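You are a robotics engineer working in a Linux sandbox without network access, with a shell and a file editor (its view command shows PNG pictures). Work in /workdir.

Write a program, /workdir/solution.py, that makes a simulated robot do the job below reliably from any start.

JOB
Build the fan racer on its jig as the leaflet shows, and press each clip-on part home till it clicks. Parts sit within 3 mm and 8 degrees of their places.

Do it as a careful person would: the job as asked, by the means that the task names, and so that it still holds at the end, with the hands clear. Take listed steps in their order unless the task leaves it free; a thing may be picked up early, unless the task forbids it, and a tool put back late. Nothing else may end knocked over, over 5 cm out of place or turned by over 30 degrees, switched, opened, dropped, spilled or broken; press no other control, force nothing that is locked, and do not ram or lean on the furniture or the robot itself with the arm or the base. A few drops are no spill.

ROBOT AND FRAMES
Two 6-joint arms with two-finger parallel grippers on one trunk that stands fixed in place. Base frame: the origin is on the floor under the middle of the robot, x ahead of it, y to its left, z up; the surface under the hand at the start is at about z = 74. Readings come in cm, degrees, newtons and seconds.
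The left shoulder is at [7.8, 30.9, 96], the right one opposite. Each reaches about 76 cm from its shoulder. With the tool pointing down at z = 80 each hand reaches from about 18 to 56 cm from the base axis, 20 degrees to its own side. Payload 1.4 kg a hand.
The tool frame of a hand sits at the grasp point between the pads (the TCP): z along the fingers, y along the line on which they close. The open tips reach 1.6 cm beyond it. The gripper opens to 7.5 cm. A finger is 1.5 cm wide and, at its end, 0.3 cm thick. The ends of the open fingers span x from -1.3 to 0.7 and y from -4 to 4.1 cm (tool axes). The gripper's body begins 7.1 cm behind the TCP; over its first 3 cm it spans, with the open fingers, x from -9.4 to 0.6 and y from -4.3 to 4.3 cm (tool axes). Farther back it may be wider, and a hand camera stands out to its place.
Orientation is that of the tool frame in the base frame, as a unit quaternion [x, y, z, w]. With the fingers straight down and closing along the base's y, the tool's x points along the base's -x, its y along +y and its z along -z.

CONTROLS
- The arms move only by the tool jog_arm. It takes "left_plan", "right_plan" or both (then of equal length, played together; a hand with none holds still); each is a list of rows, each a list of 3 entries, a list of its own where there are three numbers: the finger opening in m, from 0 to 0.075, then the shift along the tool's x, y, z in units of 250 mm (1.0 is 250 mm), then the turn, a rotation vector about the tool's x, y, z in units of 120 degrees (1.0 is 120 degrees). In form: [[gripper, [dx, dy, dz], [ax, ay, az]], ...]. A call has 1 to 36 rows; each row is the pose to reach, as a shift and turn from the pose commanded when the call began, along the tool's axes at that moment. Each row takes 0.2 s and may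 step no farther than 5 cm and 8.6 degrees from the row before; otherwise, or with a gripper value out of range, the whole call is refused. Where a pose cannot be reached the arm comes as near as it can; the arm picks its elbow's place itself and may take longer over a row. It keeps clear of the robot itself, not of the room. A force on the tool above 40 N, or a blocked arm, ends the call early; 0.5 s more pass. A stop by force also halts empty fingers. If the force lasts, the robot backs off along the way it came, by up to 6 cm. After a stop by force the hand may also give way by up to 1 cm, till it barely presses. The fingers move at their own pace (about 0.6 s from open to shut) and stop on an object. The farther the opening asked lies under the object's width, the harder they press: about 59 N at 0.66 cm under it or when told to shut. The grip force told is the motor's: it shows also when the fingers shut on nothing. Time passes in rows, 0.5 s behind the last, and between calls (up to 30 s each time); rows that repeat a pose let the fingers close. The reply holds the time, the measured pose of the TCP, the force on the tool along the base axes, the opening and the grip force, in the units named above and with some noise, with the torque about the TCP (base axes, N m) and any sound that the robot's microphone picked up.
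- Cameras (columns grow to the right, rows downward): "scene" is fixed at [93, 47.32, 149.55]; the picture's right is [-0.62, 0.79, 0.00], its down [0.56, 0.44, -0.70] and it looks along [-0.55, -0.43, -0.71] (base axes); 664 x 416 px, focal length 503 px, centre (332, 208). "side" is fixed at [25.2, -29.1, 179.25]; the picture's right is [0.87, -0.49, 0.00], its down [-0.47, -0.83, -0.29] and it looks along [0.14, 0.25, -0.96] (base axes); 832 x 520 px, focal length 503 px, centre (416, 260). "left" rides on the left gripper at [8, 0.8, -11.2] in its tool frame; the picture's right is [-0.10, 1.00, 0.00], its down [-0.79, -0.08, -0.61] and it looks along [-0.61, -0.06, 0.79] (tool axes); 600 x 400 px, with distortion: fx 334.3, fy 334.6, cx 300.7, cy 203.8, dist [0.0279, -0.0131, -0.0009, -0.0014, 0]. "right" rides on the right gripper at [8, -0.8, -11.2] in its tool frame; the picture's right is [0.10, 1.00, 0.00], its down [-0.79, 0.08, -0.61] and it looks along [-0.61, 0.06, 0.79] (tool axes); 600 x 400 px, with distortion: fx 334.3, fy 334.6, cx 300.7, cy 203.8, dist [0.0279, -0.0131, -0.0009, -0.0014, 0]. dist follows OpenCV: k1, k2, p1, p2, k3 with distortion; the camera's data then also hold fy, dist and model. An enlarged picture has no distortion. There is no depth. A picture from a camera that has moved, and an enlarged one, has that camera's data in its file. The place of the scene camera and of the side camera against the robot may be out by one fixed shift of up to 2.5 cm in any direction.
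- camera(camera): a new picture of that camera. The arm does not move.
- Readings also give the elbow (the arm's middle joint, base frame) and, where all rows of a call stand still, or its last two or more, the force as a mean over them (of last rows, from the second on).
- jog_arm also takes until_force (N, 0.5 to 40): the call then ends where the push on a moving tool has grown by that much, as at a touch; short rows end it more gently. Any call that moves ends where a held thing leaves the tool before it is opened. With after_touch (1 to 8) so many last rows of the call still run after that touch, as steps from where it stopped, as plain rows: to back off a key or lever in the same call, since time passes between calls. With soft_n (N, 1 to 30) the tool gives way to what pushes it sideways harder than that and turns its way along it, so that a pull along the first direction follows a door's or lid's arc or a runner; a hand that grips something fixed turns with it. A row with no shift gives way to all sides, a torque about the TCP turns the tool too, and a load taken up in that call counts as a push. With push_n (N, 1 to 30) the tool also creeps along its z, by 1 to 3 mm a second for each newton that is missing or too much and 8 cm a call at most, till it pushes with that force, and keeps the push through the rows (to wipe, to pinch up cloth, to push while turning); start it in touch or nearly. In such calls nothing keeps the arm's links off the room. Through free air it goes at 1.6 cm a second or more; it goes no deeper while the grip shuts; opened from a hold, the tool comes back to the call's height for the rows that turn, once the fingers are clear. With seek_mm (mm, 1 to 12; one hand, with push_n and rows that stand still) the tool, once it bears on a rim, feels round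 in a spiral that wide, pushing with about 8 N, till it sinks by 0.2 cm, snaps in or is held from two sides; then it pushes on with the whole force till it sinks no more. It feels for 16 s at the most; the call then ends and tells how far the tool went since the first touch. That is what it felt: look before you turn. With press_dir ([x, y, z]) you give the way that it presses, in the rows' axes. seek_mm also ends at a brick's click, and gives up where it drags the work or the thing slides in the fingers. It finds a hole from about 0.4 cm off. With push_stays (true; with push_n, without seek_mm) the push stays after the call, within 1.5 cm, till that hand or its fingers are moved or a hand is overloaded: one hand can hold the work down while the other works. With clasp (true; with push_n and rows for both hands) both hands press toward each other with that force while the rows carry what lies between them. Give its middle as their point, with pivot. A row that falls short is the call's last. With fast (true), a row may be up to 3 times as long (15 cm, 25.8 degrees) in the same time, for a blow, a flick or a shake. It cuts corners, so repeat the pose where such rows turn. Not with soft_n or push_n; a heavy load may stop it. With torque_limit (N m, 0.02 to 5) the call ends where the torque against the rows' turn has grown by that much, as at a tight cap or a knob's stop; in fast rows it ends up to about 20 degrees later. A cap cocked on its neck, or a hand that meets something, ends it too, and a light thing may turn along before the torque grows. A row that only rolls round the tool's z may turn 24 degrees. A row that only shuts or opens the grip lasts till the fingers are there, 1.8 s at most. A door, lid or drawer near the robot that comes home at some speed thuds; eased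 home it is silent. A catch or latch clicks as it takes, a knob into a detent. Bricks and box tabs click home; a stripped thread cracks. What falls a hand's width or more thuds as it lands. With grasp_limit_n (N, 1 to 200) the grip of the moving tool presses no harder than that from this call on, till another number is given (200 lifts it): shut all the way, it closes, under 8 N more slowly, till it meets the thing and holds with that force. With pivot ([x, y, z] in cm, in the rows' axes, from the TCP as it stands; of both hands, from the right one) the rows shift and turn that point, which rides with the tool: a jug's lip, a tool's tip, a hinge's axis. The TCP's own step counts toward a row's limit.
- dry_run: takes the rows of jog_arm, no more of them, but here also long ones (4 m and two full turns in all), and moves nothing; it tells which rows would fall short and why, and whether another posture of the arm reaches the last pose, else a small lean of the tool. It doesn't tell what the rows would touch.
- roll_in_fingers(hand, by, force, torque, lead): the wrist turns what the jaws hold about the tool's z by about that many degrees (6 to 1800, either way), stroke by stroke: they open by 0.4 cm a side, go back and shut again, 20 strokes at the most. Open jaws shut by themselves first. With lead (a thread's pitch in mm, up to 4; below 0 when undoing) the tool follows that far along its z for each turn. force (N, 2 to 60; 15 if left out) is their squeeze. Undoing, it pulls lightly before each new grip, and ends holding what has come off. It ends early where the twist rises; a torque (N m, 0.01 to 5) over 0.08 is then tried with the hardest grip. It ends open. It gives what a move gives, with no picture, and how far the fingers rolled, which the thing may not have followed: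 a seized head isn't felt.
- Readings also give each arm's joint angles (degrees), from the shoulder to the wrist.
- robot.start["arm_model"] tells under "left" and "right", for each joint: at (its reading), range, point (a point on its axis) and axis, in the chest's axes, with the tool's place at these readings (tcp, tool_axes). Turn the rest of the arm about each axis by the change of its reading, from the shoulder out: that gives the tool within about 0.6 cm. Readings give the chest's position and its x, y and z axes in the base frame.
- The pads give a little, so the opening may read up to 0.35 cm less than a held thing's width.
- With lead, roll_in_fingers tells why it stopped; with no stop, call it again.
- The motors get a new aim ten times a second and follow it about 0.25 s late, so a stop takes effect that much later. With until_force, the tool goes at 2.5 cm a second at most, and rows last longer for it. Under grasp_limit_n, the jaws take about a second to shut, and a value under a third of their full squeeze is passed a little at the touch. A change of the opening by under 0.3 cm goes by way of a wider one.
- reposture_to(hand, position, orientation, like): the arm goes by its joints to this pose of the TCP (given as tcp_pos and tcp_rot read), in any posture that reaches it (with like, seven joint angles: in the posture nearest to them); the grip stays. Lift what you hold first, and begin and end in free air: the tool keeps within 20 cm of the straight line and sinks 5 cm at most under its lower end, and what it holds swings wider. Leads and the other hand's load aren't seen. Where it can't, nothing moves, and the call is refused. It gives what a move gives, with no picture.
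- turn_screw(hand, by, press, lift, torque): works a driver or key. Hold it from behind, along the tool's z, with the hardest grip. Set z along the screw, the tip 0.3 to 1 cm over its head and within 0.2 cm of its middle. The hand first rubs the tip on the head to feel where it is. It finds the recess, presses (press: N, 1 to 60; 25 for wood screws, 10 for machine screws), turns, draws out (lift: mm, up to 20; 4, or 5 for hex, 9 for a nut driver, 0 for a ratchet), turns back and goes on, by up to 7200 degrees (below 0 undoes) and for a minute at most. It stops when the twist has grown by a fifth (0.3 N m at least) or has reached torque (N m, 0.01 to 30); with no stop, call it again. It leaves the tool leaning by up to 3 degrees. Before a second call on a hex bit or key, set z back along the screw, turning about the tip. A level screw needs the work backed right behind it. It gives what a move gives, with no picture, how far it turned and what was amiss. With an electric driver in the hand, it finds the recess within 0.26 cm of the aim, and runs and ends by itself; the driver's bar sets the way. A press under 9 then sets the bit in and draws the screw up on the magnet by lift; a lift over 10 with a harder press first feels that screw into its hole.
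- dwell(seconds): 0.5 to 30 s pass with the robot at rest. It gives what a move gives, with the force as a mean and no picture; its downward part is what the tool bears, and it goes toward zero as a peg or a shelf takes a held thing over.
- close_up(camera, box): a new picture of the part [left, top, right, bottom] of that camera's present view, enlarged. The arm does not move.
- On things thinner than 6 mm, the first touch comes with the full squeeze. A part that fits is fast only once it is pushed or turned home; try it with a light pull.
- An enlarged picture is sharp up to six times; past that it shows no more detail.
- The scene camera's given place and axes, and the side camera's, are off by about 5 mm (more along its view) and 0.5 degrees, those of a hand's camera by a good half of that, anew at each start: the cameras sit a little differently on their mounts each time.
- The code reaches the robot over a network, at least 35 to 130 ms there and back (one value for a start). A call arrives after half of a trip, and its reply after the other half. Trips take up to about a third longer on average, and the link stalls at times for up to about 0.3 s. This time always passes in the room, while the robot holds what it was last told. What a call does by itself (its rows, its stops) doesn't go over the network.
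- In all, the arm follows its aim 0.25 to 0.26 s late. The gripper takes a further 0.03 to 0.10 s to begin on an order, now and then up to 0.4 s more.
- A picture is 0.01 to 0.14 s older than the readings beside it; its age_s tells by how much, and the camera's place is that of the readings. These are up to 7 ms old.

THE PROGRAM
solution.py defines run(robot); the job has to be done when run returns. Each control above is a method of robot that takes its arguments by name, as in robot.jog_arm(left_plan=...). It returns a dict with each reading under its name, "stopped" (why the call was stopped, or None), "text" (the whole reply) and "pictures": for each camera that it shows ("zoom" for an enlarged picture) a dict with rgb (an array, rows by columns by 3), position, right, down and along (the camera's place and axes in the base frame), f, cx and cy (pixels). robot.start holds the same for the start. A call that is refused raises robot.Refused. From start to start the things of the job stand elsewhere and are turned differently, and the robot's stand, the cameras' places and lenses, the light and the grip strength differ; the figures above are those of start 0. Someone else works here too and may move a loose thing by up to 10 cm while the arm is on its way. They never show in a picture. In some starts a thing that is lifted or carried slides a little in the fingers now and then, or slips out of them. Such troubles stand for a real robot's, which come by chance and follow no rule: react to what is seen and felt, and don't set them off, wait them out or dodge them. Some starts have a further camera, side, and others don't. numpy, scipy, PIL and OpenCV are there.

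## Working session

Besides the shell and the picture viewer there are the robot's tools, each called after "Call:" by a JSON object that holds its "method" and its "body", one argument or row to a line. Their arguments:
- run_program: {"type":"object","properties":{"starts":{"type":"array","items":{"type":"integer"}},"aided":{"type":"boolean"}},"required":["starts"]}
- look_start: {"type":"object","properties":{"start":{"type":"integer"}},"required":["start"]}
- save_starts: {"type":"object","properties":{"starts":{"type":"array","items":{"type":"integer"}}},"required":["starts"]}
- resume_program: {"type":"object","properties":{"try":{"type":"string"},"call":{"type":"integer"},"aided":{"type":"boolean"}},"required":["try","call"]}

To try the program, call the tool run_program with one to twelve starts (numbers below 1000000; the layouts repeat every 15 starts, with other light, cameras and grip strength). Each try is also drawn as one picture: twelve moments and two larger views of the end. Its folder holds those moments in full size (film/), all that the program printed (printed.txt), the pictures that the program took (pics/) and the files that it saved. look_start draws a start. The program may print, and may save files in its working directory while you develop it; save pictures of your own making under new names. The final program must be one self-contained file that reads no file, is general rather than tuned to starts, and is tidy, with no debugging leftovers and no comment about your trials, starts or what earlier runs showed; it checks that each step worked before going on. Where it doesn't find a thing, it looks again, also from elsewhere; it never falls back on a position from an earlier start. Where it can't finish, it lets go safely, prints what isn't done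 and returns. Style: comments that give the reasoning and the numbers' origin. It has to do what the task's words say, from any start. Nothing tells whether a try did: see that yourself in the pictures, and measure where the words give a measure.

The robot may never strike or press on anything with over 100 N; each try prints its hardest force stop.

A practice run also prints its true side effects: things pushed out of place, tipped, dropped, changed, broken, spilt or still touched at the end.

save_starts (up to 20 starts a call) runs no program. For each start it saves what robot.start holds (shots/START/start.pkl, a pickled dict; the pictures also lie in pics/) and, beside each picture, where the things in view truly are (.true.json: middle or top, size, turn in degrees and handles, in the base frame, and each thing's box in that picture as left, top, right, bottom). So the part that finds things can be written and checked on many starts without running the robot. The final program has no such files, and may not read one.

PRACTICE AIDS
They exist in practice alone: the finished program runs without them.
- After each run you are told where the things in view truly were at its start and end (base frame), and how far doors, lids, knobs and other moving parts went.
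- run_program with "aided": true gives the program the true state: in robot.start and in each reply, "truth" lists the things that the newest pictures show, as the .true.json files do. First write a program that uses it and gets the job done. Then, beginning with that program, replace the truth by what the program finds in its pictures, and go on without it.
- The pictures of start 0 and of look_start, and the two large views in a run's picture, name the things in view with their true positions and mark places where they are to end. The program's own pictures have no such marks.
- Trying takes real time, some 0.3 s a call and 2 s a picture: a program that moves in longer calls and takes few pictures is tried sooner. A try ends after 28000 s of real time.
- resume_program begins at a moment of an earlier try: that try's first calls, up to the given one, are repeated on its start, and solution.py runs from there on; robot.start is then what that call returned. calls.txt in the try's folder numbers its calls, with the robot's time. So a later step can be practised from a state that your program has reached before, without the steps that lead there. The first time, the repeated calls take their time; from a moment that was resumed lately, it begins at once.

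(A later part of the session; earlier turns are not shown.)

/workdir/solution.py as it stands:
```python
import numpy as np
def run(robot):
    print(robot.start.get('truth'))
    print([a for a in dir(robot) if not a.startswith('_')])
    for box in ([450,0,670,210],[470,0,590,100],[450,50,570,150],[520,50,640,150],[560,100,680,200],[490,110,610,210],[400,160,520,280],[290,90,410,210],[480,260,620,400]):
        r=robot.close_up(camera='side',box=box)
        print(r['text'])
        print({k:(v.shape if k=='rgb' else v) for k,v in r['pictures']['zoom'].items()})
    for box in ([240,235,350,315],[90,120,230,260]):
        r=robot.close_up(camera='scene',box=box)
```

View /workdir/dev/sheet0.png

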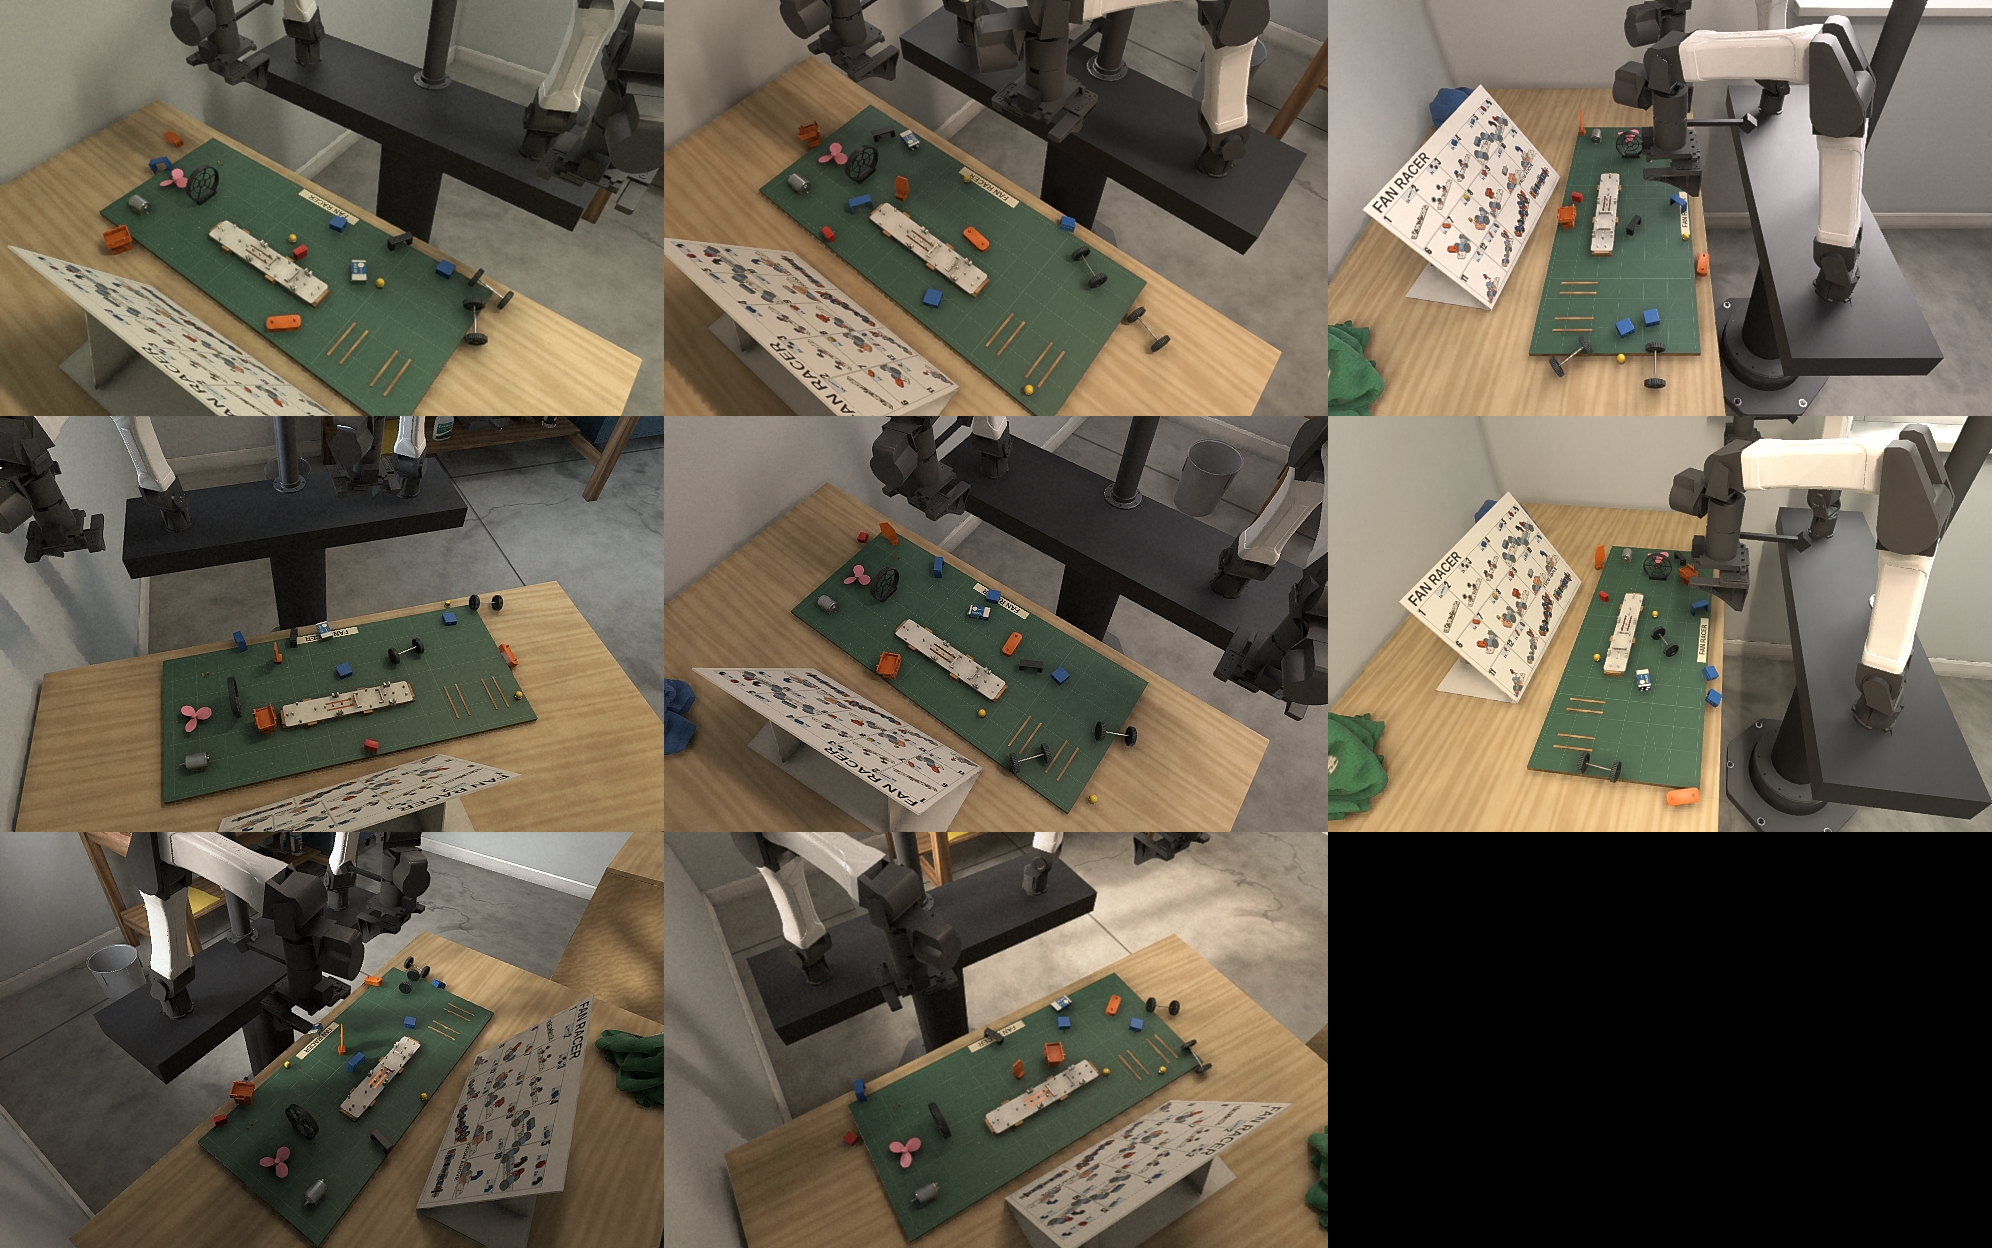

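View /workdir/dev/sheet1.png

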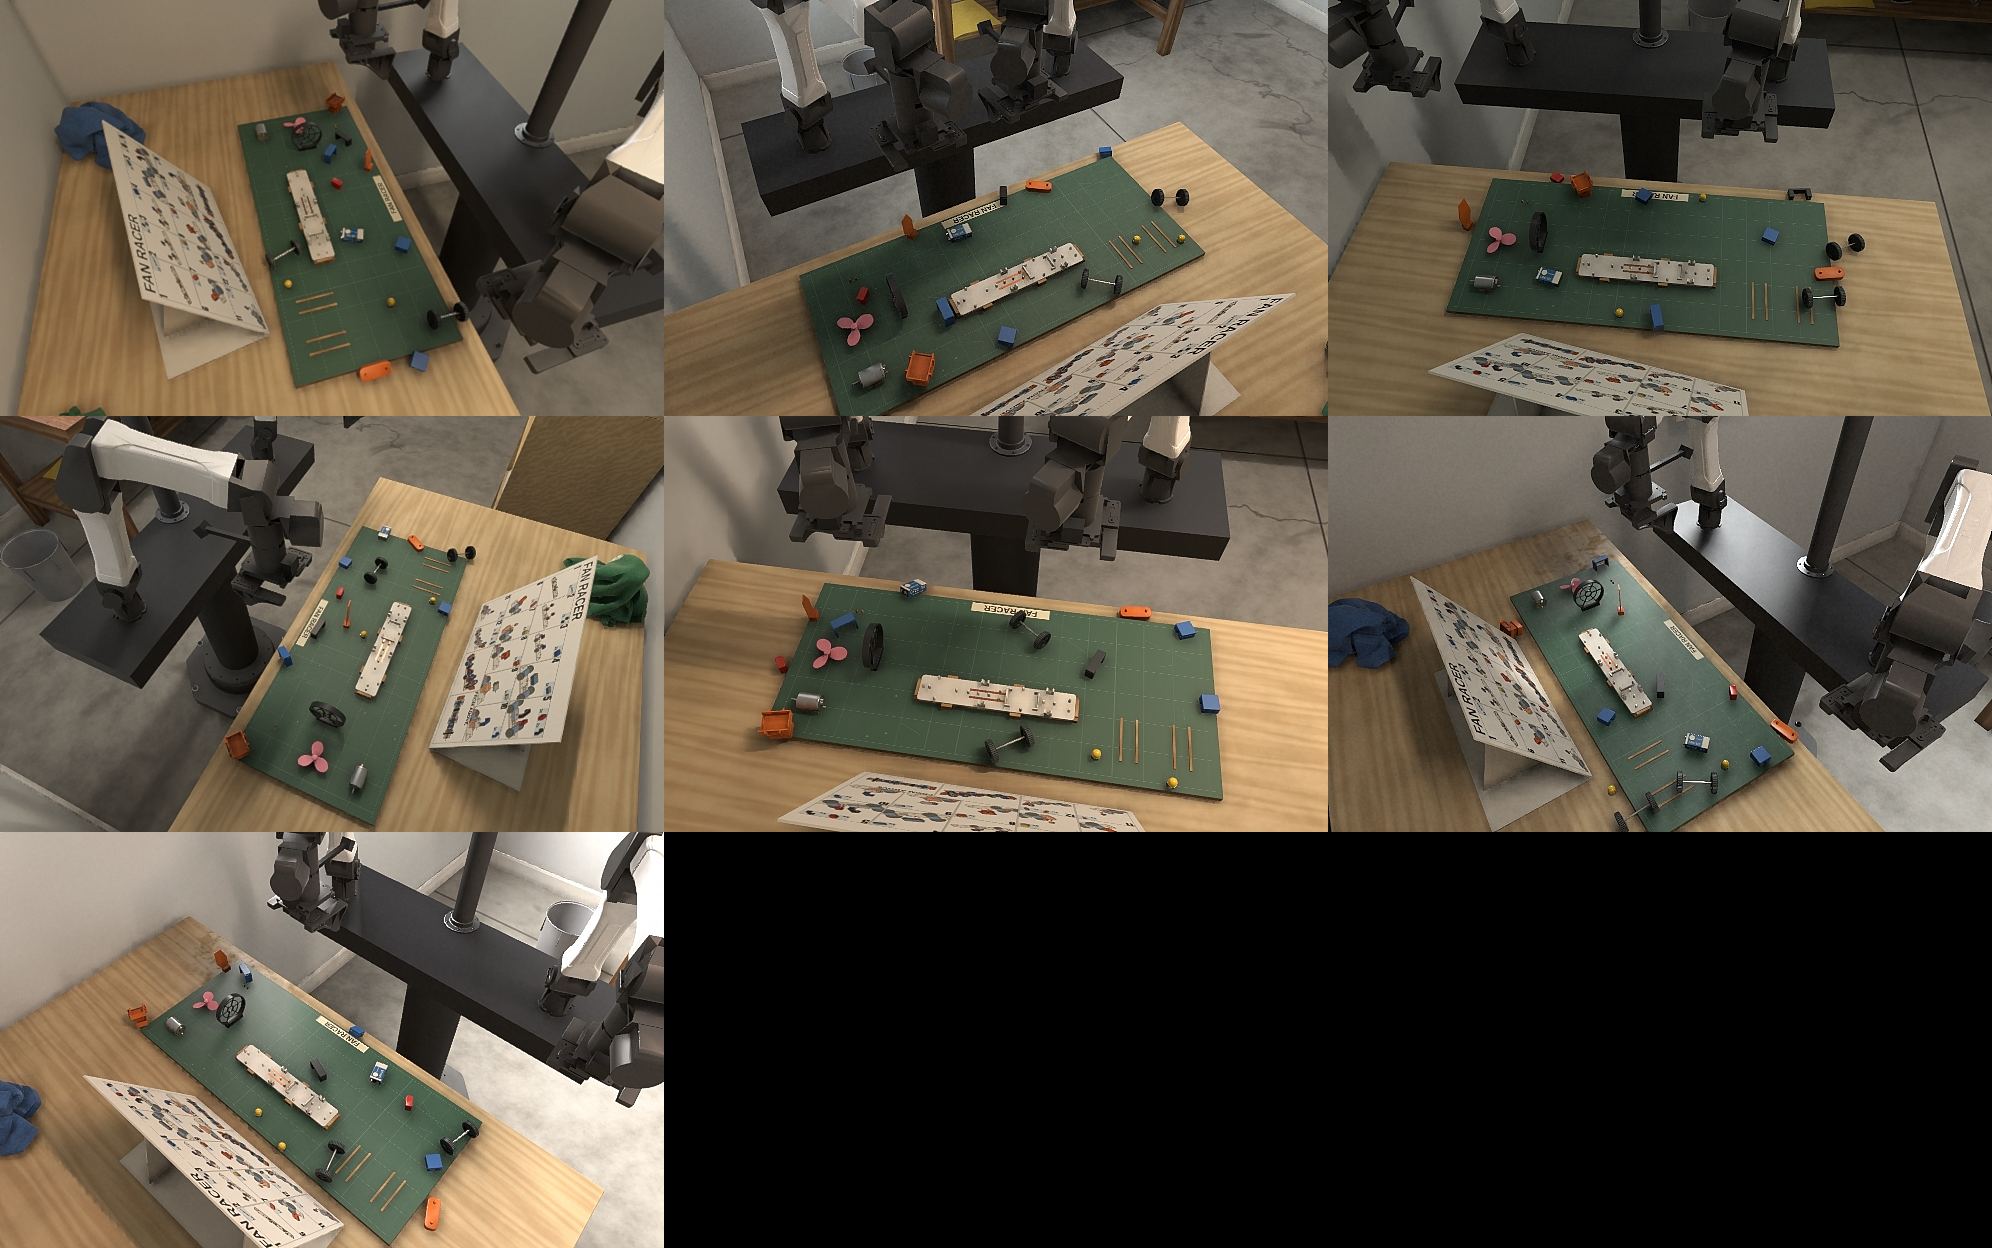

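```bash
cd /workdir; cat > dev/truths.py <<'EOF'
import json,glob,collections
T=collections.defaultdict(list)
for s in range(15):
    seen={}
    for f in glob.glob(f'shots/{s}/pics/*.true.json'):
        for t in json.load(open(f))['things']:
            seen[(t['name'],tuple(t['centre']))]=t
    for k,t in sorted(seen.items()):
        T[t['name']].append((s,t))
for n,l in T.items():
    print(n, set(tuple(t['size']) for s,t in l))
    print('   '+' | '.join(f"{s}: {t['centre'][0]:.0f},{t['centre'][1]:.0f},{t['centre'][2]} y{t['yaw']:.0f} t{t['tilt']}" for s,t in l))
EOF
python3 dev/truths.py
```

```text
axle keeper {(2.8, 2.8, 1.5)}
   0: 36,28,75.9 y4 t0 | 0: 39,5,75.9 y-171 t0 | 1: 28,13,75.5 y-147 t26 | 1: 57,3,75.9 y-67 t0 | 2: 39,30,75.9 y-76 t0 | 2: 44,32,75.9 y29 t0 | 3: 43,29,75.9 y-5 t0 | 3: 52,1,75.9 y11 t0 | 4: 31,-12,75.9 y-159 t0 | 4: 40,11,75.9 y167 t0 | 5: 33,22,75.3 y76 t28 | 5: 34,16,75.6 y-138 t31 | 6: 44,28,75.6 y-129 t32 | 6: 46,9,75.9 y112 t0 | 7: 42,15,75.9 y-117 t0 | 7: 51,30,75.9 y-141 t0 | 8: 33,14,75.9 y-39 t0 | 8: 39,39,75.4 y-34 t20 | 9: 28,32,75.4 y147 t23 | 9: 59,-12,75.9 y139 t0 | 10: 37,3,75.9 y153 t0 | 10: 45,30,75.9 y157 t0 | 11: 41,11,75.9 y81 t0 | 11: 70,7,75.9 y174 t0 | 12: 31,37,75.9 y23 t0 | 12: 46,41,75.9 y5 t0 | 13: 36,29,75.9 y179 t0 | 13: 57,6,75.9 y28 t0 | 14: 33,-3,75.4 y-177 t33 | 14: 49,29,75.9 y-44 t0
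battery strap {(1.6, 4.9, 2.2)}
   0: 36,18,76.3 y-119 t0 | 1: 35,-32,76.3 y61 t0 | 2: 43,5,76.3 y155 t0 | 3: 40,-8,75.8 y77 t18 | 4: 41,5,76.3 y29 t0 | 5: 45,-26,76.3 y32 t0 | 6: 59,-24,76.3 y77 t0 | 7: 36,-1,76.3 y-67 t0 | 8: 35,-22,76.3 y-152 t0 | 9: 30,3,75.8 y-117 t18 | 10: 32,37,74.8 y-177 t90 | 11: 43,-12,76.3 y176 t0 | 12: 41,21,76.3 y66 t0 | 13: 44,5,76.3 y149 t0 | 14: 48,-2,76.3 y160 t0
bumper {(2.4, 5.8, 2.0)}
   0: 63,12,76.2 y43 t0 | 1: 43,2,76.2 y173 t0 | 2: 28,16,75.0 y-10 t0 | 3: 56,38,75.5 y90 t32 | 4: 39,-1,76.2 y96 t0 | 5: 37,44,75.6 y106 t23 | 6: 29,17,76.0 y-95 t22 | 7: 44,29,76.2 y-146 t0 | 8: 47,38,75.5 y-90 t36 | 9: 31,11,76.2 y-34 t0 | 10: 52,41,76.2 y10 t0 | 11: 56,26,76.2 y-128 t0 | 12: 28,28,75.0 y8 t0 | 13: 28,27,75.0 y13 t0 | 14: 57,35,75.0 y-64 t0
fan guard {(1.2, 7.8, 8.4)}
   0: 50,-22,79.4 y-90 t0 | 1: 45,-27,79.4 y-90 t0 | 2: 45,-22,79.4 y-90 t0 | 3: 55,-22,79.4 y-90 t0 | 4: 45,-32,79.4 y-90 t0 | 5: 50,-17,79.4 y-90 t0 | 6: 45,-32,79.4 y-90 t0 | 7: 50,-22,79.4 y-90 t0 | 8: 45,-22,79.4 y-90 t0 | 9: 45,-27,79.4 y-90 t0 | 10: 50,-17,79.4 y-90 t0 | 11: 55,-32,79.4 y-90 t0 | 12: 45,-17,79.4 y-90 t0 | 13: 45,-27,79.4 y-90 t0 | 14: 50,-27,79.4 y-90 t0
marker lamp {(1.5, 1.4, 1.8)}
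   0: 46,20,76.1 y-173 t0 | 0: 48,1,76.1 y125 t0 | 1: 33,-9,76.1 y-40 t0 | 1: 59,26,76.1 y23 t0 | 2: 31,9,76.1 y-170 t0 | 2: 44,38,74.9 y-167 t0 | 3: 38,31,74.9 y-95 t0 | 3: 66,35,76.1 y-70 t0 | 4: 56,3,76.1 y-154 t0 | 4: 57,29,74.9 y19 t0 | 5: 49,-1,76.1 y-36 t0 | 5: 60,15,76.1 y-97 t0 | 6: 31,-21,76.1 y-133 t0 | 6: 60,-9,76.1 y-23 t0 | 7: 58,16,76.1 y9 t0 | 7: 64,27,76.1 y-70 t0 | 8: 40,27,76.1 y170 t0 | 8: 58,17,76.1 y-177 t0 | 9: 53,21,76.1 y-30 t0 | 9: 57,29,76.1 y-81 t0 | 10: 36,16,76.1 y112 t0 | 10: 64,1,76.1 y42 t0 | 11: 54,-9,76.1 y165 t0 | 11: 66,8,76.1 y-79 t0 | 12: 58,22,76.1 y158 t0 | 12: 60,34,76.1 y-69 t0 | 13: 43,27,76.1 y113 t0 | 13: 63,20,74.9 y-179 t0 | 14: 64,-4,76.1 y4 t0 | 14: 66,5,76.1 y20 t0
motor clamp {(1.8, 4.2, 3.0)}
   0: 50,-38,76.1 y34 t17 | 1: 51,-22,76.7 y-121 t0 | 2: 32,-1,76.7 y43 t0 | 3: 39,-20,76.1 y102 t17 | 4: 33,-27,76.7 y-57 t0 | 5: 38,-4,76.7 y-58 t0 | 6: 43,-11,76.7 y176 t0 | 7: 33,-33,76.1 y-104 t17 | 8: 40,-17,76.7 y141 t0 | 9: 50,-20,76.7 y89 t0 | 10: 65,8,76.7 y106 t0 | 11: 39,-22,76.1 y51 t17 | 12: 40,-24,76.7 y-140 t0 | 13: 35,-41,76.7 y-84 t0 | 14: 38,-36,76.7 y-21 t0
motor pylon {(4.5, 4.2, 4.0)}
   0: 69,-26,76.0 y158 t0 | 1: 45,-44,76.6 y49 t20 | 2: 59,4,77.2 y97 t0 | 3: 60,-17,77.2 y5 t0 | 4: 59,-18,77.2 y-156 t0 | 5: 42,-17,77.2 y132 t0 | 6: 30,-34,77.2 y-149 t0 | 7: 48,8,77.2 y154 t0 | 8: 33,-36,77.2 y36 t0 | 9: 59,-28,77.2 y-36 t0 | 10: 36,-11,77.2 y32 t0 | 11: 41,-45,77.2 y141 t0 | 12: 61,-29,77.2 y103 t0 | 13: 65,-29,75.8 y-78 t74 | 14: 64,-44,76.5 y65 t23
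pink propeller {(5.8, 6.2, 1.0)}
   0: 51,-30,76.7 y-90 t0 | 1: 46,-35,76.7 y-90 t0 | 2: 46,-30,76.7 y-90 t0 | 3: 56,-30,76.7 y-90 t0 | 4: 46,-40,76.7 y-90 t0 | 5: 51,-25,76.7 y-90 t0 | 6: 46,-40,76.7 y-90 t0 | 7: 51,-30,76.7 y-90 t0 | 8: 46,-30,76.7 y-90 t0 | 9: 46,-35,76.7 y-90 t0 | 10: 51,-25,76.7 y-90 t0 | 11: 56,-40,76.7 y-90 t0 | 12: 46,-25,76.7 y-90 t0 | 13: 46,-35,76.7 y-90 t0 | 14: 51,-35,76.7 y-90 t0
power jumper {(1.4, 2.6, 2.0)}
   0: 50,4,76.2 y-106 t0 | 1: 60,-22,76.2 y170 t0 | 2: 58,-4,76.2 y67 t0 | 3: 70,2,76.2 y150 t0 | 4: 36,-50,74.7 y152 t90 | 5: 63,-6,76.2 y-126 t0 | 6: 30,-41,76.2 y152 t0 | 7: 42,-39,74.7 y164 t90 | 8: 41,-7,76.2 y37 t0 | 9: 40,-32,76.2 y-130 t0 | 10: 33,-18,74.7 y-27 t90 | 11: 44,0,76.2 y3 t0 | 12: 48,-34,75.0 y-53 t0 | 13: 31,15,76.2 y-29 t0 | 14: 41,18,76.2 y120 t0
racer battery {(4.8, 2.6, 1.7)}
   0: 46,16,76.0 y-143 t0 | 1: 32,-26,76.0 y73 t0 | 2: 32,-19,76.0 y-121 t0 | 3: 40,-0,76.0 y-173 t0 | 4: 37,-12,76.0 y-65 t0 | 5: 48,20,76.0 y106 t0 | 6: 28,-8,75.7 y117 t25 | 7: 37,18,76.0 y96 t0 | 8: 42,9,76.0 y-21 t0 | 9: 35,-10,76.0 y-94 t0 | 10: 58,-14,76.0 y-100 t0 | 11: 47,26,76.0 y90 t0 | 12: 29,-14,75.9 y-37 t23 | 13: 45,20,76.0 y-46 t0 | 14: 40,9,76.0 y17 t0
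racer motor {(2.7, 2.7, 5.7)}
   0: 60,-31,76.6 y-180 t90 | 1: 56,-36,76.6 y-180 t90 | 2: 56,-31,76.6 y-180 t90 | 3: 66,-31,76.6 y-180 t90 | 4: 56,-41,76.6 y-180 t90 | 5: 60,-26,76.6 y-180 t90 | 6: 56,-41,76.6 y-180 t90 | 7: 60,-31,76.6 y-180 t90 | 8: 56,-31,76.6 y-180 t90 | 9: 56,-36,76.6 y-180 t90 | 10: 60,-26,76.6 y-180 t90 | 11: 66,-41,76.6 y-180 t90 | 12: 56,-26,76.6 y-180 t90 | 13: 56,-36,76.6 y-180 t90 | 14: 60,-36,76.6 y-180 t90
racer wheel set {(3.8, 7.2, 3.8)}
   0: 35,36,76.6 y177 t11 | 0: 43,37,76.6 y122 t11 | 1: 35,22,77.1 y153 t0 | 1: 38,37,75.9 y161 t55 | 2: 38,40,76.6 y179 t11 | 2: 53,38,76.6 y127 t11 | 3: 41,39,76.6 y176 t11 | 3: 51,16,77.1 y-167 t0 | 4: 44,27,76.6 y30 t11 | 4: 58,16,77.1 y-128 t0 | 5: 45,9,77.1 y37 t0 | 5: 53,41,77.1 y-98 t0 | 6: 36,30,75.9 y82 t0 | 6: 38,22,77.1 y10 t0 | 7: 50,39,76.6 y149 t11 | 7: 65,35,76.6 y83 t11 | 8: 31,32,76.6 y95 t11 | 8: 58,10,77.1 y110 t0 | 9: 47,34,76.6 y163 t11 | 9: 58,8,77.1 y-40 t0 | 10: 46,45,76.5 y-151 t16 | 10: 58,39,77.1 y-171 t0 | 11: 50,11,77.1 y173 t0 | 11: 69,27,76.6 y134 t11 | 12: 36,9,77.1 y142 t0 | 12: 58,8,77.1 y33 t0 | 13: 50,28,77.1 y-123 t28 | 13: 62,27,76.6 y89 t13 | 14: 42,30,77.1 y77 t0 | 14: 62,14,77.1 y-72 t0
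tail fin {(3.4, 1.6, 7.4)}
   0: 40,-45,74.5 y179 t96 | 1: 44,-17,78.9 y106 t0 | 2: 60,-34,78.9 y-92 t0 | 3: 46,-12,78.9 y-11 t0 | 4: 33,-42,78.9 y-44 t0 | 5: 68,-22,77.7 y-140 t0 | 6: 38,-9,78.9 y133 t0 | 7: 48,-2,78.9 y-74 t0 | 8: 32,-10,78.9 y49 t0 | 9: 31,-20,78.9 y-46 t0 | 10: 46,-34,77.7 y162 t0 | 11: 49,-7,78.9 y100 t0 | 12: 38,-31,78.9 y16 t0 | 13: 39,-22,78.9 y-115 t0 | 14: 40,-42,78.9 y-1 t0
```

```bash
cd /workdir; pip list 2>/dev/null | head -40; which gcc g++ cc clang; cat > dev/kin.py <<'EOF'
import numpy as np
from scipy.spatial.transform import Rotation as Rot
def rotv(v): return Rot.from_rotvec(v).as_matrix()
def pose(R,p):
    T=np.eye(4); T[:3,:3]=R; T[:3,3]=p; return T
def inv(T): return pose(T[:3,:3].T,-T[:3,:3].T@T[:3,3])
def unit(v): v=np.asarray(v,float); return v/np.linalg.norm(v)
BASE={'left':np.array([6.,30.,96.]),'right':np.array([6.,-30.,96.])}
L1,L2,EL=26.4,25.22,13.76
def ik(side,T):
    """returns q (deg; 6) and the stretch"""
    R=T[:3,:3]; x=R[:,0]; z=R[:,2]
    W=T[:3,3]-16.61*z-4.48*x-BASE[side]
    a=np.arctan2(W[1],W[0]); er=np.array([np.cos(a),np.sin(a),0]); n=np.array([-np.sin(a),np.cos(a),0])
    zr,zn,zz=z@er,z@n,z[2]
    h=np.hypot(zr,zz); ur,uz=zr/h,zz/h
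    r=np.hypot(W[0],W[1])-2-7.4*ur; zc=W[2]-7.4*uz
    d=np.hypot(r,zc)
    c=(d*d-L1*L1-L2*L2)/(2*L1*L2)
    bend=np.arccos(np.clip(c,-1,1))
    q2=np.arctan2(r,zc)-np.arctan2(L2*np.sin(bend),L1+L2*np.cos(bend))
    q2=np.degrees(q2); q4=np.degrees(bend)+EL
    q5=np.degrees(np.arctan2(ur,uz))%360-q2-q4
    s=np.degrees(np.arcsin(zn))
    u=ur*er+uz*np.array([0,0,1.]); ax6=np.cross(u,n)*-1   # radial when down
    x0=-ax6; y0=np.cross(z,x0)
    roll=np.degrees(np.arctan2(x@y0,x@x0))
    sg=1 if side=='right' else -1
    return np.array([sg*np.degrees(a),q2,q4,q5,90-sg*s,sg*roll]),d
if __name__=='__main__':
    import pickle
    for s in range(4):
        d=pickle.load(open(f'shots/{s}/start.pkl','rb'))
        for side in ('left','right'):
            T=pose(Rot.from_quat(d[side+'_tcp_rot']).as_matrix(),d[side+'_tcp_pos'])
            print(side,np.round(ik(side,T)[0],1),d[side+'_joint angles'])
    d=pickle.load(open(f'shots/0/start.pkl','rb'))
    def ray(p,u,v): return unit(p['along']+p['right']*(u-p['cx'])/p['f']+p['down']*(v-p['cy'])/p['f'])
    def hit(p,u,v,z): r=ray(p,u,v); return p['position']+r*(z-p['position'][2])/r[2]
    p=d['pictures']['side']
    for uv in [(455,105),(578,228),(253,70),(433,175),(427,82),(605,355),(475,425)]: print(uv,hit(p,*uv,74.5))
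    print(hit(p,667,150,95),hit(p,667,150,100), hit(d['pictures']['scene'],9,247,95),hit(d['pictures']['scene'],9,247,100))
EOF
python3 dev/kin.py
```

```text
left [-27.1   5.7  92.9  81.2  90.8 153.1] [-27.2, 5.6, 0.0, 93.0, 81.4, 90.8, -27.0]
right [  15.4   12.6   91.9   74.9   89.6 -164.6] [15.4, 12.3, 0.0, 92.2, 74.9, 89.5, 15.4]
left [  43.6   17.    77.1   85.3   89.3 -136.5] [43.7, 16.9, 0.0, 77.1, 85.4, 89.4, 43.6]
right [   2.1   12.4   92.    75.4   89.5 -177.9] [2.1, 12.2, 0.0, 92.2, 75.4, 89.5, 2.1]
left [  30.3   14.5   89.4   75.8   89.3 -150. ] [30.4, 14.3, 0.0, 89.6, 75.8, 89.4, 30.1]
right [  30.2   14.6   84.7   80.7   89.6 -150. ] [30.3, 14.3, 0.0, 85.0, 80.6, 89.6, 30.0]
left [  39.4    8.1   86.7   84.9   90.4 -140.8] [39.5, 7.9, 0.0, 86.9, 84.9, 90.4, 39.4]
right [-32.    5.6  95.4  78.7  90.2 148.2] [-32.1, 5.4, 0.0, 95.6, 78.7, 90.3, -31.9]
(455, 105) [68.216374   27.69695794 74.5       ]
(578, 228) [ 75.80009448 -12.77608122  74.5       ]
(253, 70) [30.14462147 60.70994792 74.5       ]
(433, 175) [54.33187699 14.30345471 74.5       ]
(427, 82) [65.59883089 36.61272797 74.5       ]
(605, 355) [ 64.61968779 -38.44991162  74.5       ]
(475, 425) [ 34.19149299 -36.91824483  74.5       ]
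[ 89.3583505  -11.37919275  95.        ] [ 85.55073326 -12.43087271 100.        ] [ 85.29524836 -16.79021582  95.        ] [ 86.00145841 -10.91393572 100.        ]which: no gcc in (/usr/local/sbin:/usr/local/bin:/usr/sbin:/usr/bin:/sbin:/bin)
which: no g++ in (/usr/local/sbin:/usr/local/bin:/usr/sbin:/usr/bin:/sbin:/bin)
which: no cc in (/usr/local/sbin:/usr/local/bin:/usr/sbin:/usr/bin:/sbin:/bin)
which: no clang in (/usr/local/sbin:/usr/local/bin:/usr/sbin:/usr/bin:/sbin:/bin)
```

```bash
cd /workdir; sed -i 's/x0=-ax6; y0/x0=ax6; y0/' dev/kin.py; python3 dev/kin.py | head -4
cat > dev/base.py <<'EOF'
import time,pickle
R0=np.diag([-1.,1.,-1.])
def toolR(head,tilt,roll=0):
    return rotv([0,0,np.radians(head)])@rotv([0,-np.radians(tilt),0])@R0@rotv([0,0,np.radians(roll)])
def meas(r,side): return pose(Rot.from_quat(r[side+'_tcp_rot']).as_matrix(),r[side+'_tcp_pos'])
class Arm:
    def __init__(s,robot,side):
        s.robot=robot; s.side=side; s.cmd=meas(robot.start,side); s.g=0.075; s.last=robot.start
    def rows(s,T,step=3.0,ang=7.0,n=None,g=None):
        D=inv(s.cmd)@T; rv=Rot.from_matrix(D[:3,:3]).as_rotvec()
        n=n or max(1,int(np.ceil(max(np.linalg.norm(D[:3,3])/step,np.degrees(np.linalg.norm(rv))/ang))))
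        return [[s.g,list(D[:3,3]*k/n/25),list(np.degrees(rv)*k/n/120)] for k in range(1,n+1)]
    def go(s,T,g=None,hold=0,step=3.0,ang=7.0,n=None,**kw):
        if g is not None: s.g=g
        rows=s.rows(T,step,ang,n); rows+=[rows[-1]]*hold
        t=time.time()
        r=s.robot.jog_arm(**{s.side+'_plan':rows},**kw)
        s.cmd=T.copy(); s.last=r
        M=meas(r,s.side); E=Rot.from_matrix(M[:3,:3]@T[:3,:3].T).as_rotvec()
        print(s.side,'go',np.round(T[:3,3],2),'err',np.round(M[:3,3]-T[:3,3],2),np.round(np.degrees(E),2),'F',r[s.side+'_wrist_force'],'w',r[s.side+'_width'],r['stopped'],'t',r['time'],'real %.1f'%(time.time()-t),list(r.get('pictures',{})))
        return r
EOF
cat > dev/e1.py <<'EOF'
def run(robot):
    L=Arm(robot,'left'); R=Arm(robot,'right')
    r=L.go(pose(toolR(0,0),[35,25,100]),hold=2)
    print(r['text'])
    T=pose(toolR(10,55),[62,8,106]); print(ik('left',T))
    print(robot.dry_run(left_plan=L.rows(T))['text'])
    r=L.go(T,hold=2)
    print(r['text'])
    t=time.time(); r=robot.camera(camera='left'); print(time.time()-t, r['text'], r.keys())
    for box in ([150,0,300,100],[300,0,450,100],[225,0,375,100],[225,80,375,180],[225,160,375,260],[0,0,300,200],[300,0,600,200]):
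        t=time.time(); r=robot.close_up(camera='left',box=box); print(time.time()-t)
EOF
sed '/^if __name__/,$d' dev/kin.py > dev/kin0.py; cat dev/kin0.py dev/base.py dev/e1.py > solution.py
```

```text
left [-27.1   5.7  92.9  81.2  90.8 -26.9] [-27.2, 5.6, 0.0, 93.0, 81.4, 90.8, -27.0]
right [15.4 12.6 91.9 74.9 89.6 15.4] [15.4, 12.3, 0.0, 92.2, 74.9, 89.5, 15.4]
left [43.6 17.  77.1 85.3 89.3 43.5] [43.7, 16.9, 0.0, 77.1, 85.4, 89.4, 43.6]
right [ 2.1 12.4 92.  75.4 89.5  2.1] [2.1, 12.2, 0.0, 92.2, 75.4, 89.5, 2.1]
```

Call:
{"method": "run_program", "body": {
  "starts": [0]
}}

```text
start 0: the program ran to its end; ended at 7 s after 11 calls; force stops 0; side effects: none; picture: runs/003_start0/film.png
truly, at the start (base frame, cm): racer wheel set middle [35.4, 36.5, 76.6], turned 177.0 degrees; racer wheel set middle [43.2, 37.4, 76.6], turned 122.0 degrees; racer battery middle [46.4, 15.6, 76.0], turned -143.0 degrees; racer motor middle [60.5, -30.8, 76.6], turned -180.0 degrees; axle keeper middle [39.1, 5.2, 75.9], turned -171.0 degrees; axle keeper middle [36.0, 27.9, 75.9], turned 4.0 degrees; bumper middle [63.0, 11.9, 76.2], turned 43.0 degrees; marker lamp middle [47.9, 0.7, 76.1], turned 125.0 degrees; marker lamp middle [46.2, 20.2, 76.1], turned -173.0 degrees; battery strap middle [35.7, 17.7, 76.3], turned -119.0 degrees; power jumper middle [49.7, 4.2, 76.2], turned -106.0 degrees; motor pylon middle [69.1, -25.8, 76.0], turned 158.0 degrees; motor clamp middle [49.6, -37.7, 76.1], turned 34.0 degrees; pink propeller middle [51.2, -30.0, 76.7], turned -90.0 degrees; fan guard middle [50.0, -22.0, 79.4], turned -90.0 degrees; tail fin middle [40.3, -45.3, 74.5], turned 179.0 degrees
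truly, at the end (base frame, cm): racer wheel set middle [35.4, 36.5, 76.6], turned 177.0 degrees; racer wheel set middle [43.2, 37.4, 76.6], turned 122.0 degrees; racer battery middle [46.4, 15.6, 76.0], turned -143.0 degrees; racer motor middle [60.5, -30.8, 76.6], turned -180.0 degrees; axle keeper middle [39.1, 5.2, 75.9], turned -171.0 degrees; axle keeper middle [36.0, 27.9, 75.9], turned 4.0 degrees; bumper middle [63.0, 11.9, 76.2], turned 43.0 degrees; marker lamp middle [47.9, 0.7, 76.1], turned 125.0 degrees; marker lamp middle [46.2, 20.2, 76.1], turned -173.0 degrees; battery strap middle [35.7, 17.7, 76.3], turned -119.0 degrees; power jumper middle [49.7, 4.2, 76.2], turned -106.0 degrees; motor pylon middle [69.1, -25.8, 76.0], turned 158.0 degrees; motor clamp middle [49.6, -37.7, 76.1], turned 34.0 degrees; pink propeller middle [51.2, -30.0, 76.7], turned -90.0 degrees; fan guard middle [50.0, -22.0, 79.4], turned -90.0 degrees; tail fin middle [40.3, -45.3, 74.5], turned 179.0 degrees
left go [ 35.  25. 100.] err [-0.24  0.4  -0.1 ] [ 0.11 -0.46 -0.23] F [-2.6, 0.2, -0.8] w 7.49 None t 2.4 real 2.8 []
time: 2.4
left_tcp_pos: [34.76, 25.4, 99.9]
left_tcp_rot: [0.002, 1.0, 0.001, 0.004]
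left_wrist_force: [-2.6, 0.2, -0.8]
left_mean force: [-2.46, 0.2, -1.6]
left_torque: [-0.03, 0.03, -0.01]
left_width: 7.49
left_grasp_force: 0.0
left_joint angles: [8.0, 13.7, 0.0, 84.8, 81.2, 90.2, 7.8]
left_elbow: [14.19, 28.8, 121.68]
right_tcp_pos: [33.52, -21.08, 97.4]
right_tcp_rot: [0.0, 1.0, 0.005, 0.004]
right_wrist_force: [-0.1, 0.8, -0.6]
right_mean force: [0.09, 0.05, 0.11]
right_torque: [0.01, 0.01, 0.0]
right_width: 7.49
right_grasp_force: 0.0
right_joint angles: [15.4, 12.3, 0.0, 92.2, 74.9, 89.5, 15.4]
right_elbow: [13.4, -28.01, 121.8]
left joints allow a turn about the tool's z of: [130.0, -110.0]
chest position: [-0.0, -0.02, 96.0]
chest axes: [[1.0, 0.0, 0.0], [0.0, 1.0, 0.0], [0.0, 0.0, 1.0]]
(array([ 27.9205603 ,  57.1552364 ,  13.76      ,  60.67751943,
       120.22684911,  24.07737121]), np.float64(51.82722463136581))
every row is in reach
left go [ 62.   8. 106.] err [-0.02  0.    1.02] [-1.47 -1.55  0.03] F [-3.8, 2.0, -1.9] w 7.49 None t 5.8 real 4.3 []
time: 5.8
left_tcp_pos: [61.98, 8.0, 107.02]
left_tcp_rot: [-0.084, 0.878, 0.028, 0.471]
left_wrist_force: [-3.8, 2.0, -1.9]
left_mean force: [-2.6, 1.68, -0.32]
left_torque: [-0.05, -0.02, -0.01]
left_width: 7.49
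left_grasp_force: 0.1
left_joint angles: [27.8, 53.3, 0.0, 19.8, 56.8, 119.8, 24.5]
left_elbow: [26.51, 19.2, 111.81]
right_tcp_pos: [33.52, -21.08, 97.4]
right_tcp_rot: [0.0, 1.0, 0.005, 0.004]
right_wrist_force: [-0.4, 0.6, 0.7]
right_mean force: [-0.03, 0.26, -0.33]
right_torque: [0.0, 0.02, -0.03]
right_width: 7.49
right_grasp_force: 0.0
right_joint angles: [15.4, 12.3, 0.0, 92.2, 74.9, 89.5, 15.4]
right_elbow: [13.4, -28.01, 121.8]
left joints allow a turn about the tool's z of: [0.0, -10.0]
chest position: [-0.0, -0.02, 96.0]
chest axes: [[1.0, 0.0, 0.0], [0.0, 1.0, 0.0], [0.0, 0.0, 1.0]]
2.1157712936401367 taken dict_keys(['stopped', 'text', 'taken', 'pictures'])
0.911184549331665
0.805234432220459
0.8460142612457275
0.7647655010223389
0.769193172454834
0.9367029666900635
0.6957762241363525
```

```bash
cd /workdir; ls runs/003_start0/pics; python3 -c "
import cv2,numpy as np,glob
f=sorted(glob.glob('runs/003_start0/pics/00[1-9]*.png'))
im=[cv2.imread(x)[::-1,::-1] for x in f]
cv2.imwrite('dev/v.png',np.vstack([np.hstack([im[0],im[3]]),np.hstack([im[7],im[6]])]))"
```

```text
000_left.json
000_left.png
000_right.json
000_right.png
000_scene.json
000_scene.png
000_side.json
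000_side.png
005_left.json
005_left.png
006_zoom.json
006_zoom.png
007_zoom.json
007_zoom.png
008_zoom.json
008_zoom.png
009_zoom.json
009_zoom.png
010_zoom.json
010_zoom.png
011_zoom.json
011_zoom.png
012_zoom.json
012_zoom.pngTraceback (most recent call last):
  File "<string>", line 5, in <module>
    cv2.imwrite('dev/v.png',np.vstack([np.hstack([im[0],im[3]]),np.hstack([im[7],im[6]])]))
                                       ~~~~~~~~~^^^^^^^^^^^^^^^
    return _nx.concatenate(arrs, 1, dtype=dtype, casting=casting)
           ~~~~~~~~~~~~~~~^^^^^^^^^^^^^^^^^^^^^^^^^^^^^^^^^^^^^^^
ValueError: all the input array dimensions except for the concatenation axis must match exactly, but along dimension 0, the array at index 0 has size 400 and the array at index 1 has size 396
```

View /workdir/dev/v.png

```text
The path /workdir/dev/v.png does not exist. Please provide a valid path.
```

```bash
cd /workdir; cat > dev/mont.py <<'EOF'
import cv2,numpy as np,sys
def mont(ims,cols=2,w=600,h=400,out='/workdir/dev/v.png',labels=None):
    cells=[]
    for k,i in enumerate(ims):
        s=min(w/i.shape[1],h/i.shape[0]); j=cv2.resize(i,None,fx=s,fy=s,interpolation=cv2.INTER_AREA if s<1 else cv2.INTER_CUBIC) if abs(s-1)>.02 else i
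        c=np.zeros((h,w,3),np.uint8); j=j[:h,:w]; c[:j.shape[0],:j.shape[1]]=j
        if labels: cv2.putText(c,str(labels[k]),(3,14),0,.45,(0,255,255),1)
        cells.append(c)
    while len(cells)%cols: cells.append(np.zeros((h,w,3),np.uint8))
    cv2.imwrite(out,np.vstack([np.hstack(cells[i:i+cols]) for i in range(0,len(cells),cols)]))
if __name__=='__main__':
    import glob,os
    a=sys.argv[1:]; flip='-f' in a; a=[x for x in a if x!='-f']
    run=glob.glob(f'/workdir/runs/{a[0]}*')[0]; cols=int(a[1]); w=int(a[2])
    fs=[f for n in a[3:] for f in sorted(glob.glob(f'{run}/pics/{int(n):03d}_*.png'))]
    ims=[cv2.imread(f) for f in fs]
    if flip: ims=[np.ascontiguousarray(i[::-1,::-1]) for i in ims]
    mont(ims,cols,w,w*2//3,labels=[os.path.basename(f)[:-4] for f in fs])
EOF
python3 dev/mont.py -f 003 2 600 5 8 12 11
```

```text
(no output)
```

View /workdir/dev/v.png

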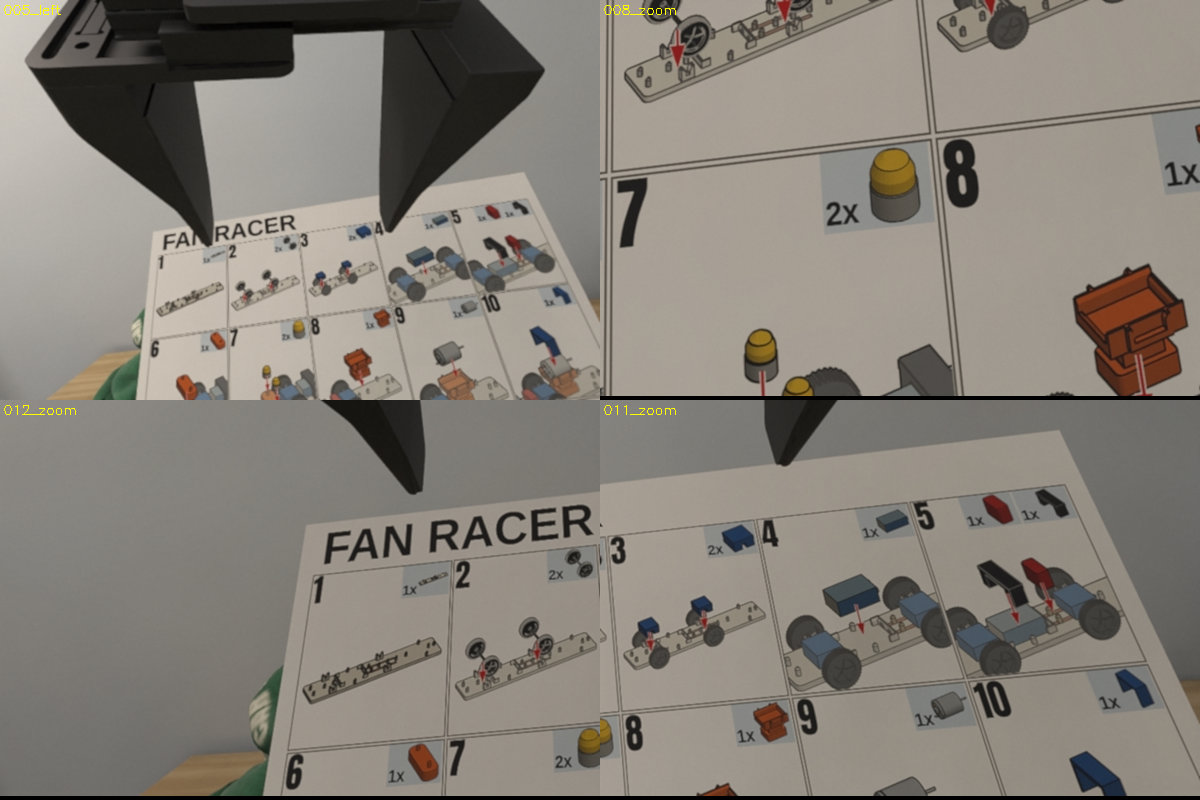

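```bash
cd /workdir; cat > dev/e1.py <<'EOF'
def run(robot):
    L=Arm(robot,'left'); R=Arm(robot,'right')
    r=L.go(pose(toolR(0,0),[35,25,100]),hold=2)
    T=pose(toolR(8,30),[56,7,101]); print(ik('left',T))
    r=L.go(T,hold=2)
    r=robot.camera(camera='left')
    for y in (0,70,140):
      for x in range(0,500,110):
        r=robot.close_up(camera='left',box=[x,y,x+120,y+80])
    T=pose(toolR(8,40),[58,7,96]); print(ik('left',T))
    r=L.go(T,hold=2)
    r=robot.camera(camera='left')
    for y in (0,70,140):
      for x in range(0,500,110):
        r=robot.close_up(camera='left',box=[x,y,x+120,y+80])
EOF
cat dev/kin0.py dev/base.py dev/e1.py > solution.py
```

```text
(no output)
```

Call:
{"method": "run_program", "body": {
  "starts": [0]
}}

```text
start 0: the program ran to its end; ended at 10 s after 35 calls; force stops 0; side effects: none; picture: runs/004_start0/film.png
truly, at the start (base frame, cm): racer wheel set middle [35.4, 36.5, 76.6], turned 177.0 degrees; racer wheel set middle [43.2, 37.4, 76.6], turned 122.0 degrees; racer battery middle [46.4, 15.6, 76.0], turned -143.0 degrees; racer motor middle [60.5, -30.8, 76.6], turned -180.0 degrees; axle keeper middle [39.1, 5.2, 75.9], turned -171.0 degrees; axle keeper middle [36.0, 27.9, 75.9], turned 4.0 degrees; bumper middle [63.0, 11.9, 76.2], turned 43.0 degrees; marker lamp middle [47.9, 0.7, 76.1], turned 125.0 degrees; marker lamp middle [46.2, 20.2, 76.1], turned -173.0 degrees; battery strap middle [35.7, 17.7, 76.3], turned -119.0 degrees; power jumper middle [49.7, 4.2, 76.2], turned -106.0 degrees; motor pylon middle [69.1, -25.8, 76.0], turned 158.0 degrees; motor clamp middle [49.6, -37.7, 76.1], turned 34.0 degrees; pink propeller middle [51.2, -30.0, 76.7], turned -90.0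 degrees; fan guard middle [50.0, -22.0, 79.4], turned -90.0 degrees; tail fin middle [40.3, -45.3, 74.5], turned 179.0 degrees
truly, at the end (base frame, cm): racer wheel set middle [35.4, 36.5, 76.6], turned 177.0 degrees; racer wheel set middle [43.2, 37.4, 76.6], turned 122.0 degrees; racer battery middle [46.4, 15.6, 76.0], turned -143.0 degrees; racer motor middle [60.5, -30.8, 76.6], turned -180.0 degrees; axle keeper middle [39.1, 5.2, 75.9], turned -171.0 degrees; axle keeper middle [36.0, 27.9, 75.9], turned 4.0 degrees; bumper middle [63.0, 11.9, 76.2], turned 43.0 degrees; marker lamp middle [47.9, 0.7, 76.1], turned 125.0 degrees; marker lamp middle [46.2, 20.2, 76.1], turned -173.0 degrees; battery strap middle [35.7, 17.7, 76.3], turned -119.0 degrees; power jumper middle [49.7, 4.2, 76.2], turned -106.0 degrees; motor pylon middle [69.1, -25.8, 76.0], turned 158.0 degrees; motor clamp middle [49.6, -37.7, 76.1], turned 34.0 degrees; pink propeller middle [51.2, -30.0, 76.7], turned -90.0 degrees; fan guard middle [50.0, -22.0, 79.4], turned -90.0 degrees; tail fin middle [40.3, -45.3, 74.5], turned 179.0 degrees
left go [ 35.  25. 100.] err [-0.24  0.4  -0.1 ] [ 0.11 -0.46 -0.23] F [-2.6, 0.2, -0.8] w 7.49 None t 2.4 real 3.1 []
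(array([ 27.3701111 ,  58.50138891,  13.76      ,  82.52808684,
       106.82371056,  31.58205865]), np.float64(54.20291179183496))
left go [ 56.   7. 101.] err [-2.    2.59  0.73] [-3.23  0.53 -1.85] F [-2.6, 1.1, -1.6] w 7.49 None t 4.8 real 4.2 []
(array([ 28.17315299,  48.77054631,  45.10141484,  52.0162019 ,
       112.29595965,  29.2535695 ]), np.float64(49.702304794083034))
left go [58.  7. 96.] err [-4.38  3.29 -0.52] [-0.9   6.05 -1.33] F [4.5, -3.3, 1.1] w 7.49 None t 8.2 real 2.5 []
```

```bash
cd /workdir; cat > dev/stitch.py <<'EOF'
import cv2,json,numpy as np,glob,sys
def stitch(run,a,b,f=1672):
    out=np.zeros((1150,3000,3),np.uint8)
    for n in range(a,b+1):
        fn=f'{run}/pics/{n:03d}_zoom'; j=json.load(open(fn+'.json')); im=cv2.imread(fn+'.png')
        s=f/j['f']; M=np.array([[s,0,1500-j['cx']*s],[0,s,1019-j['cy']*s]])
        w=cv2.warpAffine(im,M,(3000,1150)); m=cv2.warpAffine(np.ones(im.shape[:2],np.uint8),M,(3000,1150))
        m=cv2.erode(m,np.ones((5,5)))>0
        out[m]=w[m]
    return out[::-1,::-1]
cv2.imwrite('dev/leaf1.png',stitch('runs/004_start0',4,18)); cv2.imwrite('dev/leaf2.png',stitch('runs/004_start0',21,35))
a=cv2.imread('dev/leaf1.png');b=cv2.imread('dev/leaf2.png')
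cv2.imwrite('dev/v.png',cv2.resize(np.vstack([a,b]),None,fx=.4,fy=.4,interpolation=cv2.INTER_AREA))
EOF
python3 dev/stitch.py
```

```text
Traceback (most recent call last):
  File "/workdir/dev/stitch.py", line 11, in <module>
    cv2.imwrite('dev/leaf1.png',stitch('runs/004_start0',4,18)); cv2.imwrite('dev/leaf2.png',stitch('runs/004_start0',21,35))
                                ~~~~~~^^^^^^^^^^^^^^^^^^^^^^^^
  File "/workdir/dev/stitch.py", line 5, in stitch
    fn=f'{run}/pics/{n:03d}_zoom'; j=json.load(open(fn+'.json')); im=cv2.imread(fn+'.png')
                                               ~~~~^^^^^^^^^^^^
FileNotFoundError: [Errno 2] No such file or directory: 'runs/004_start0/pics/005_zoom.json'
```

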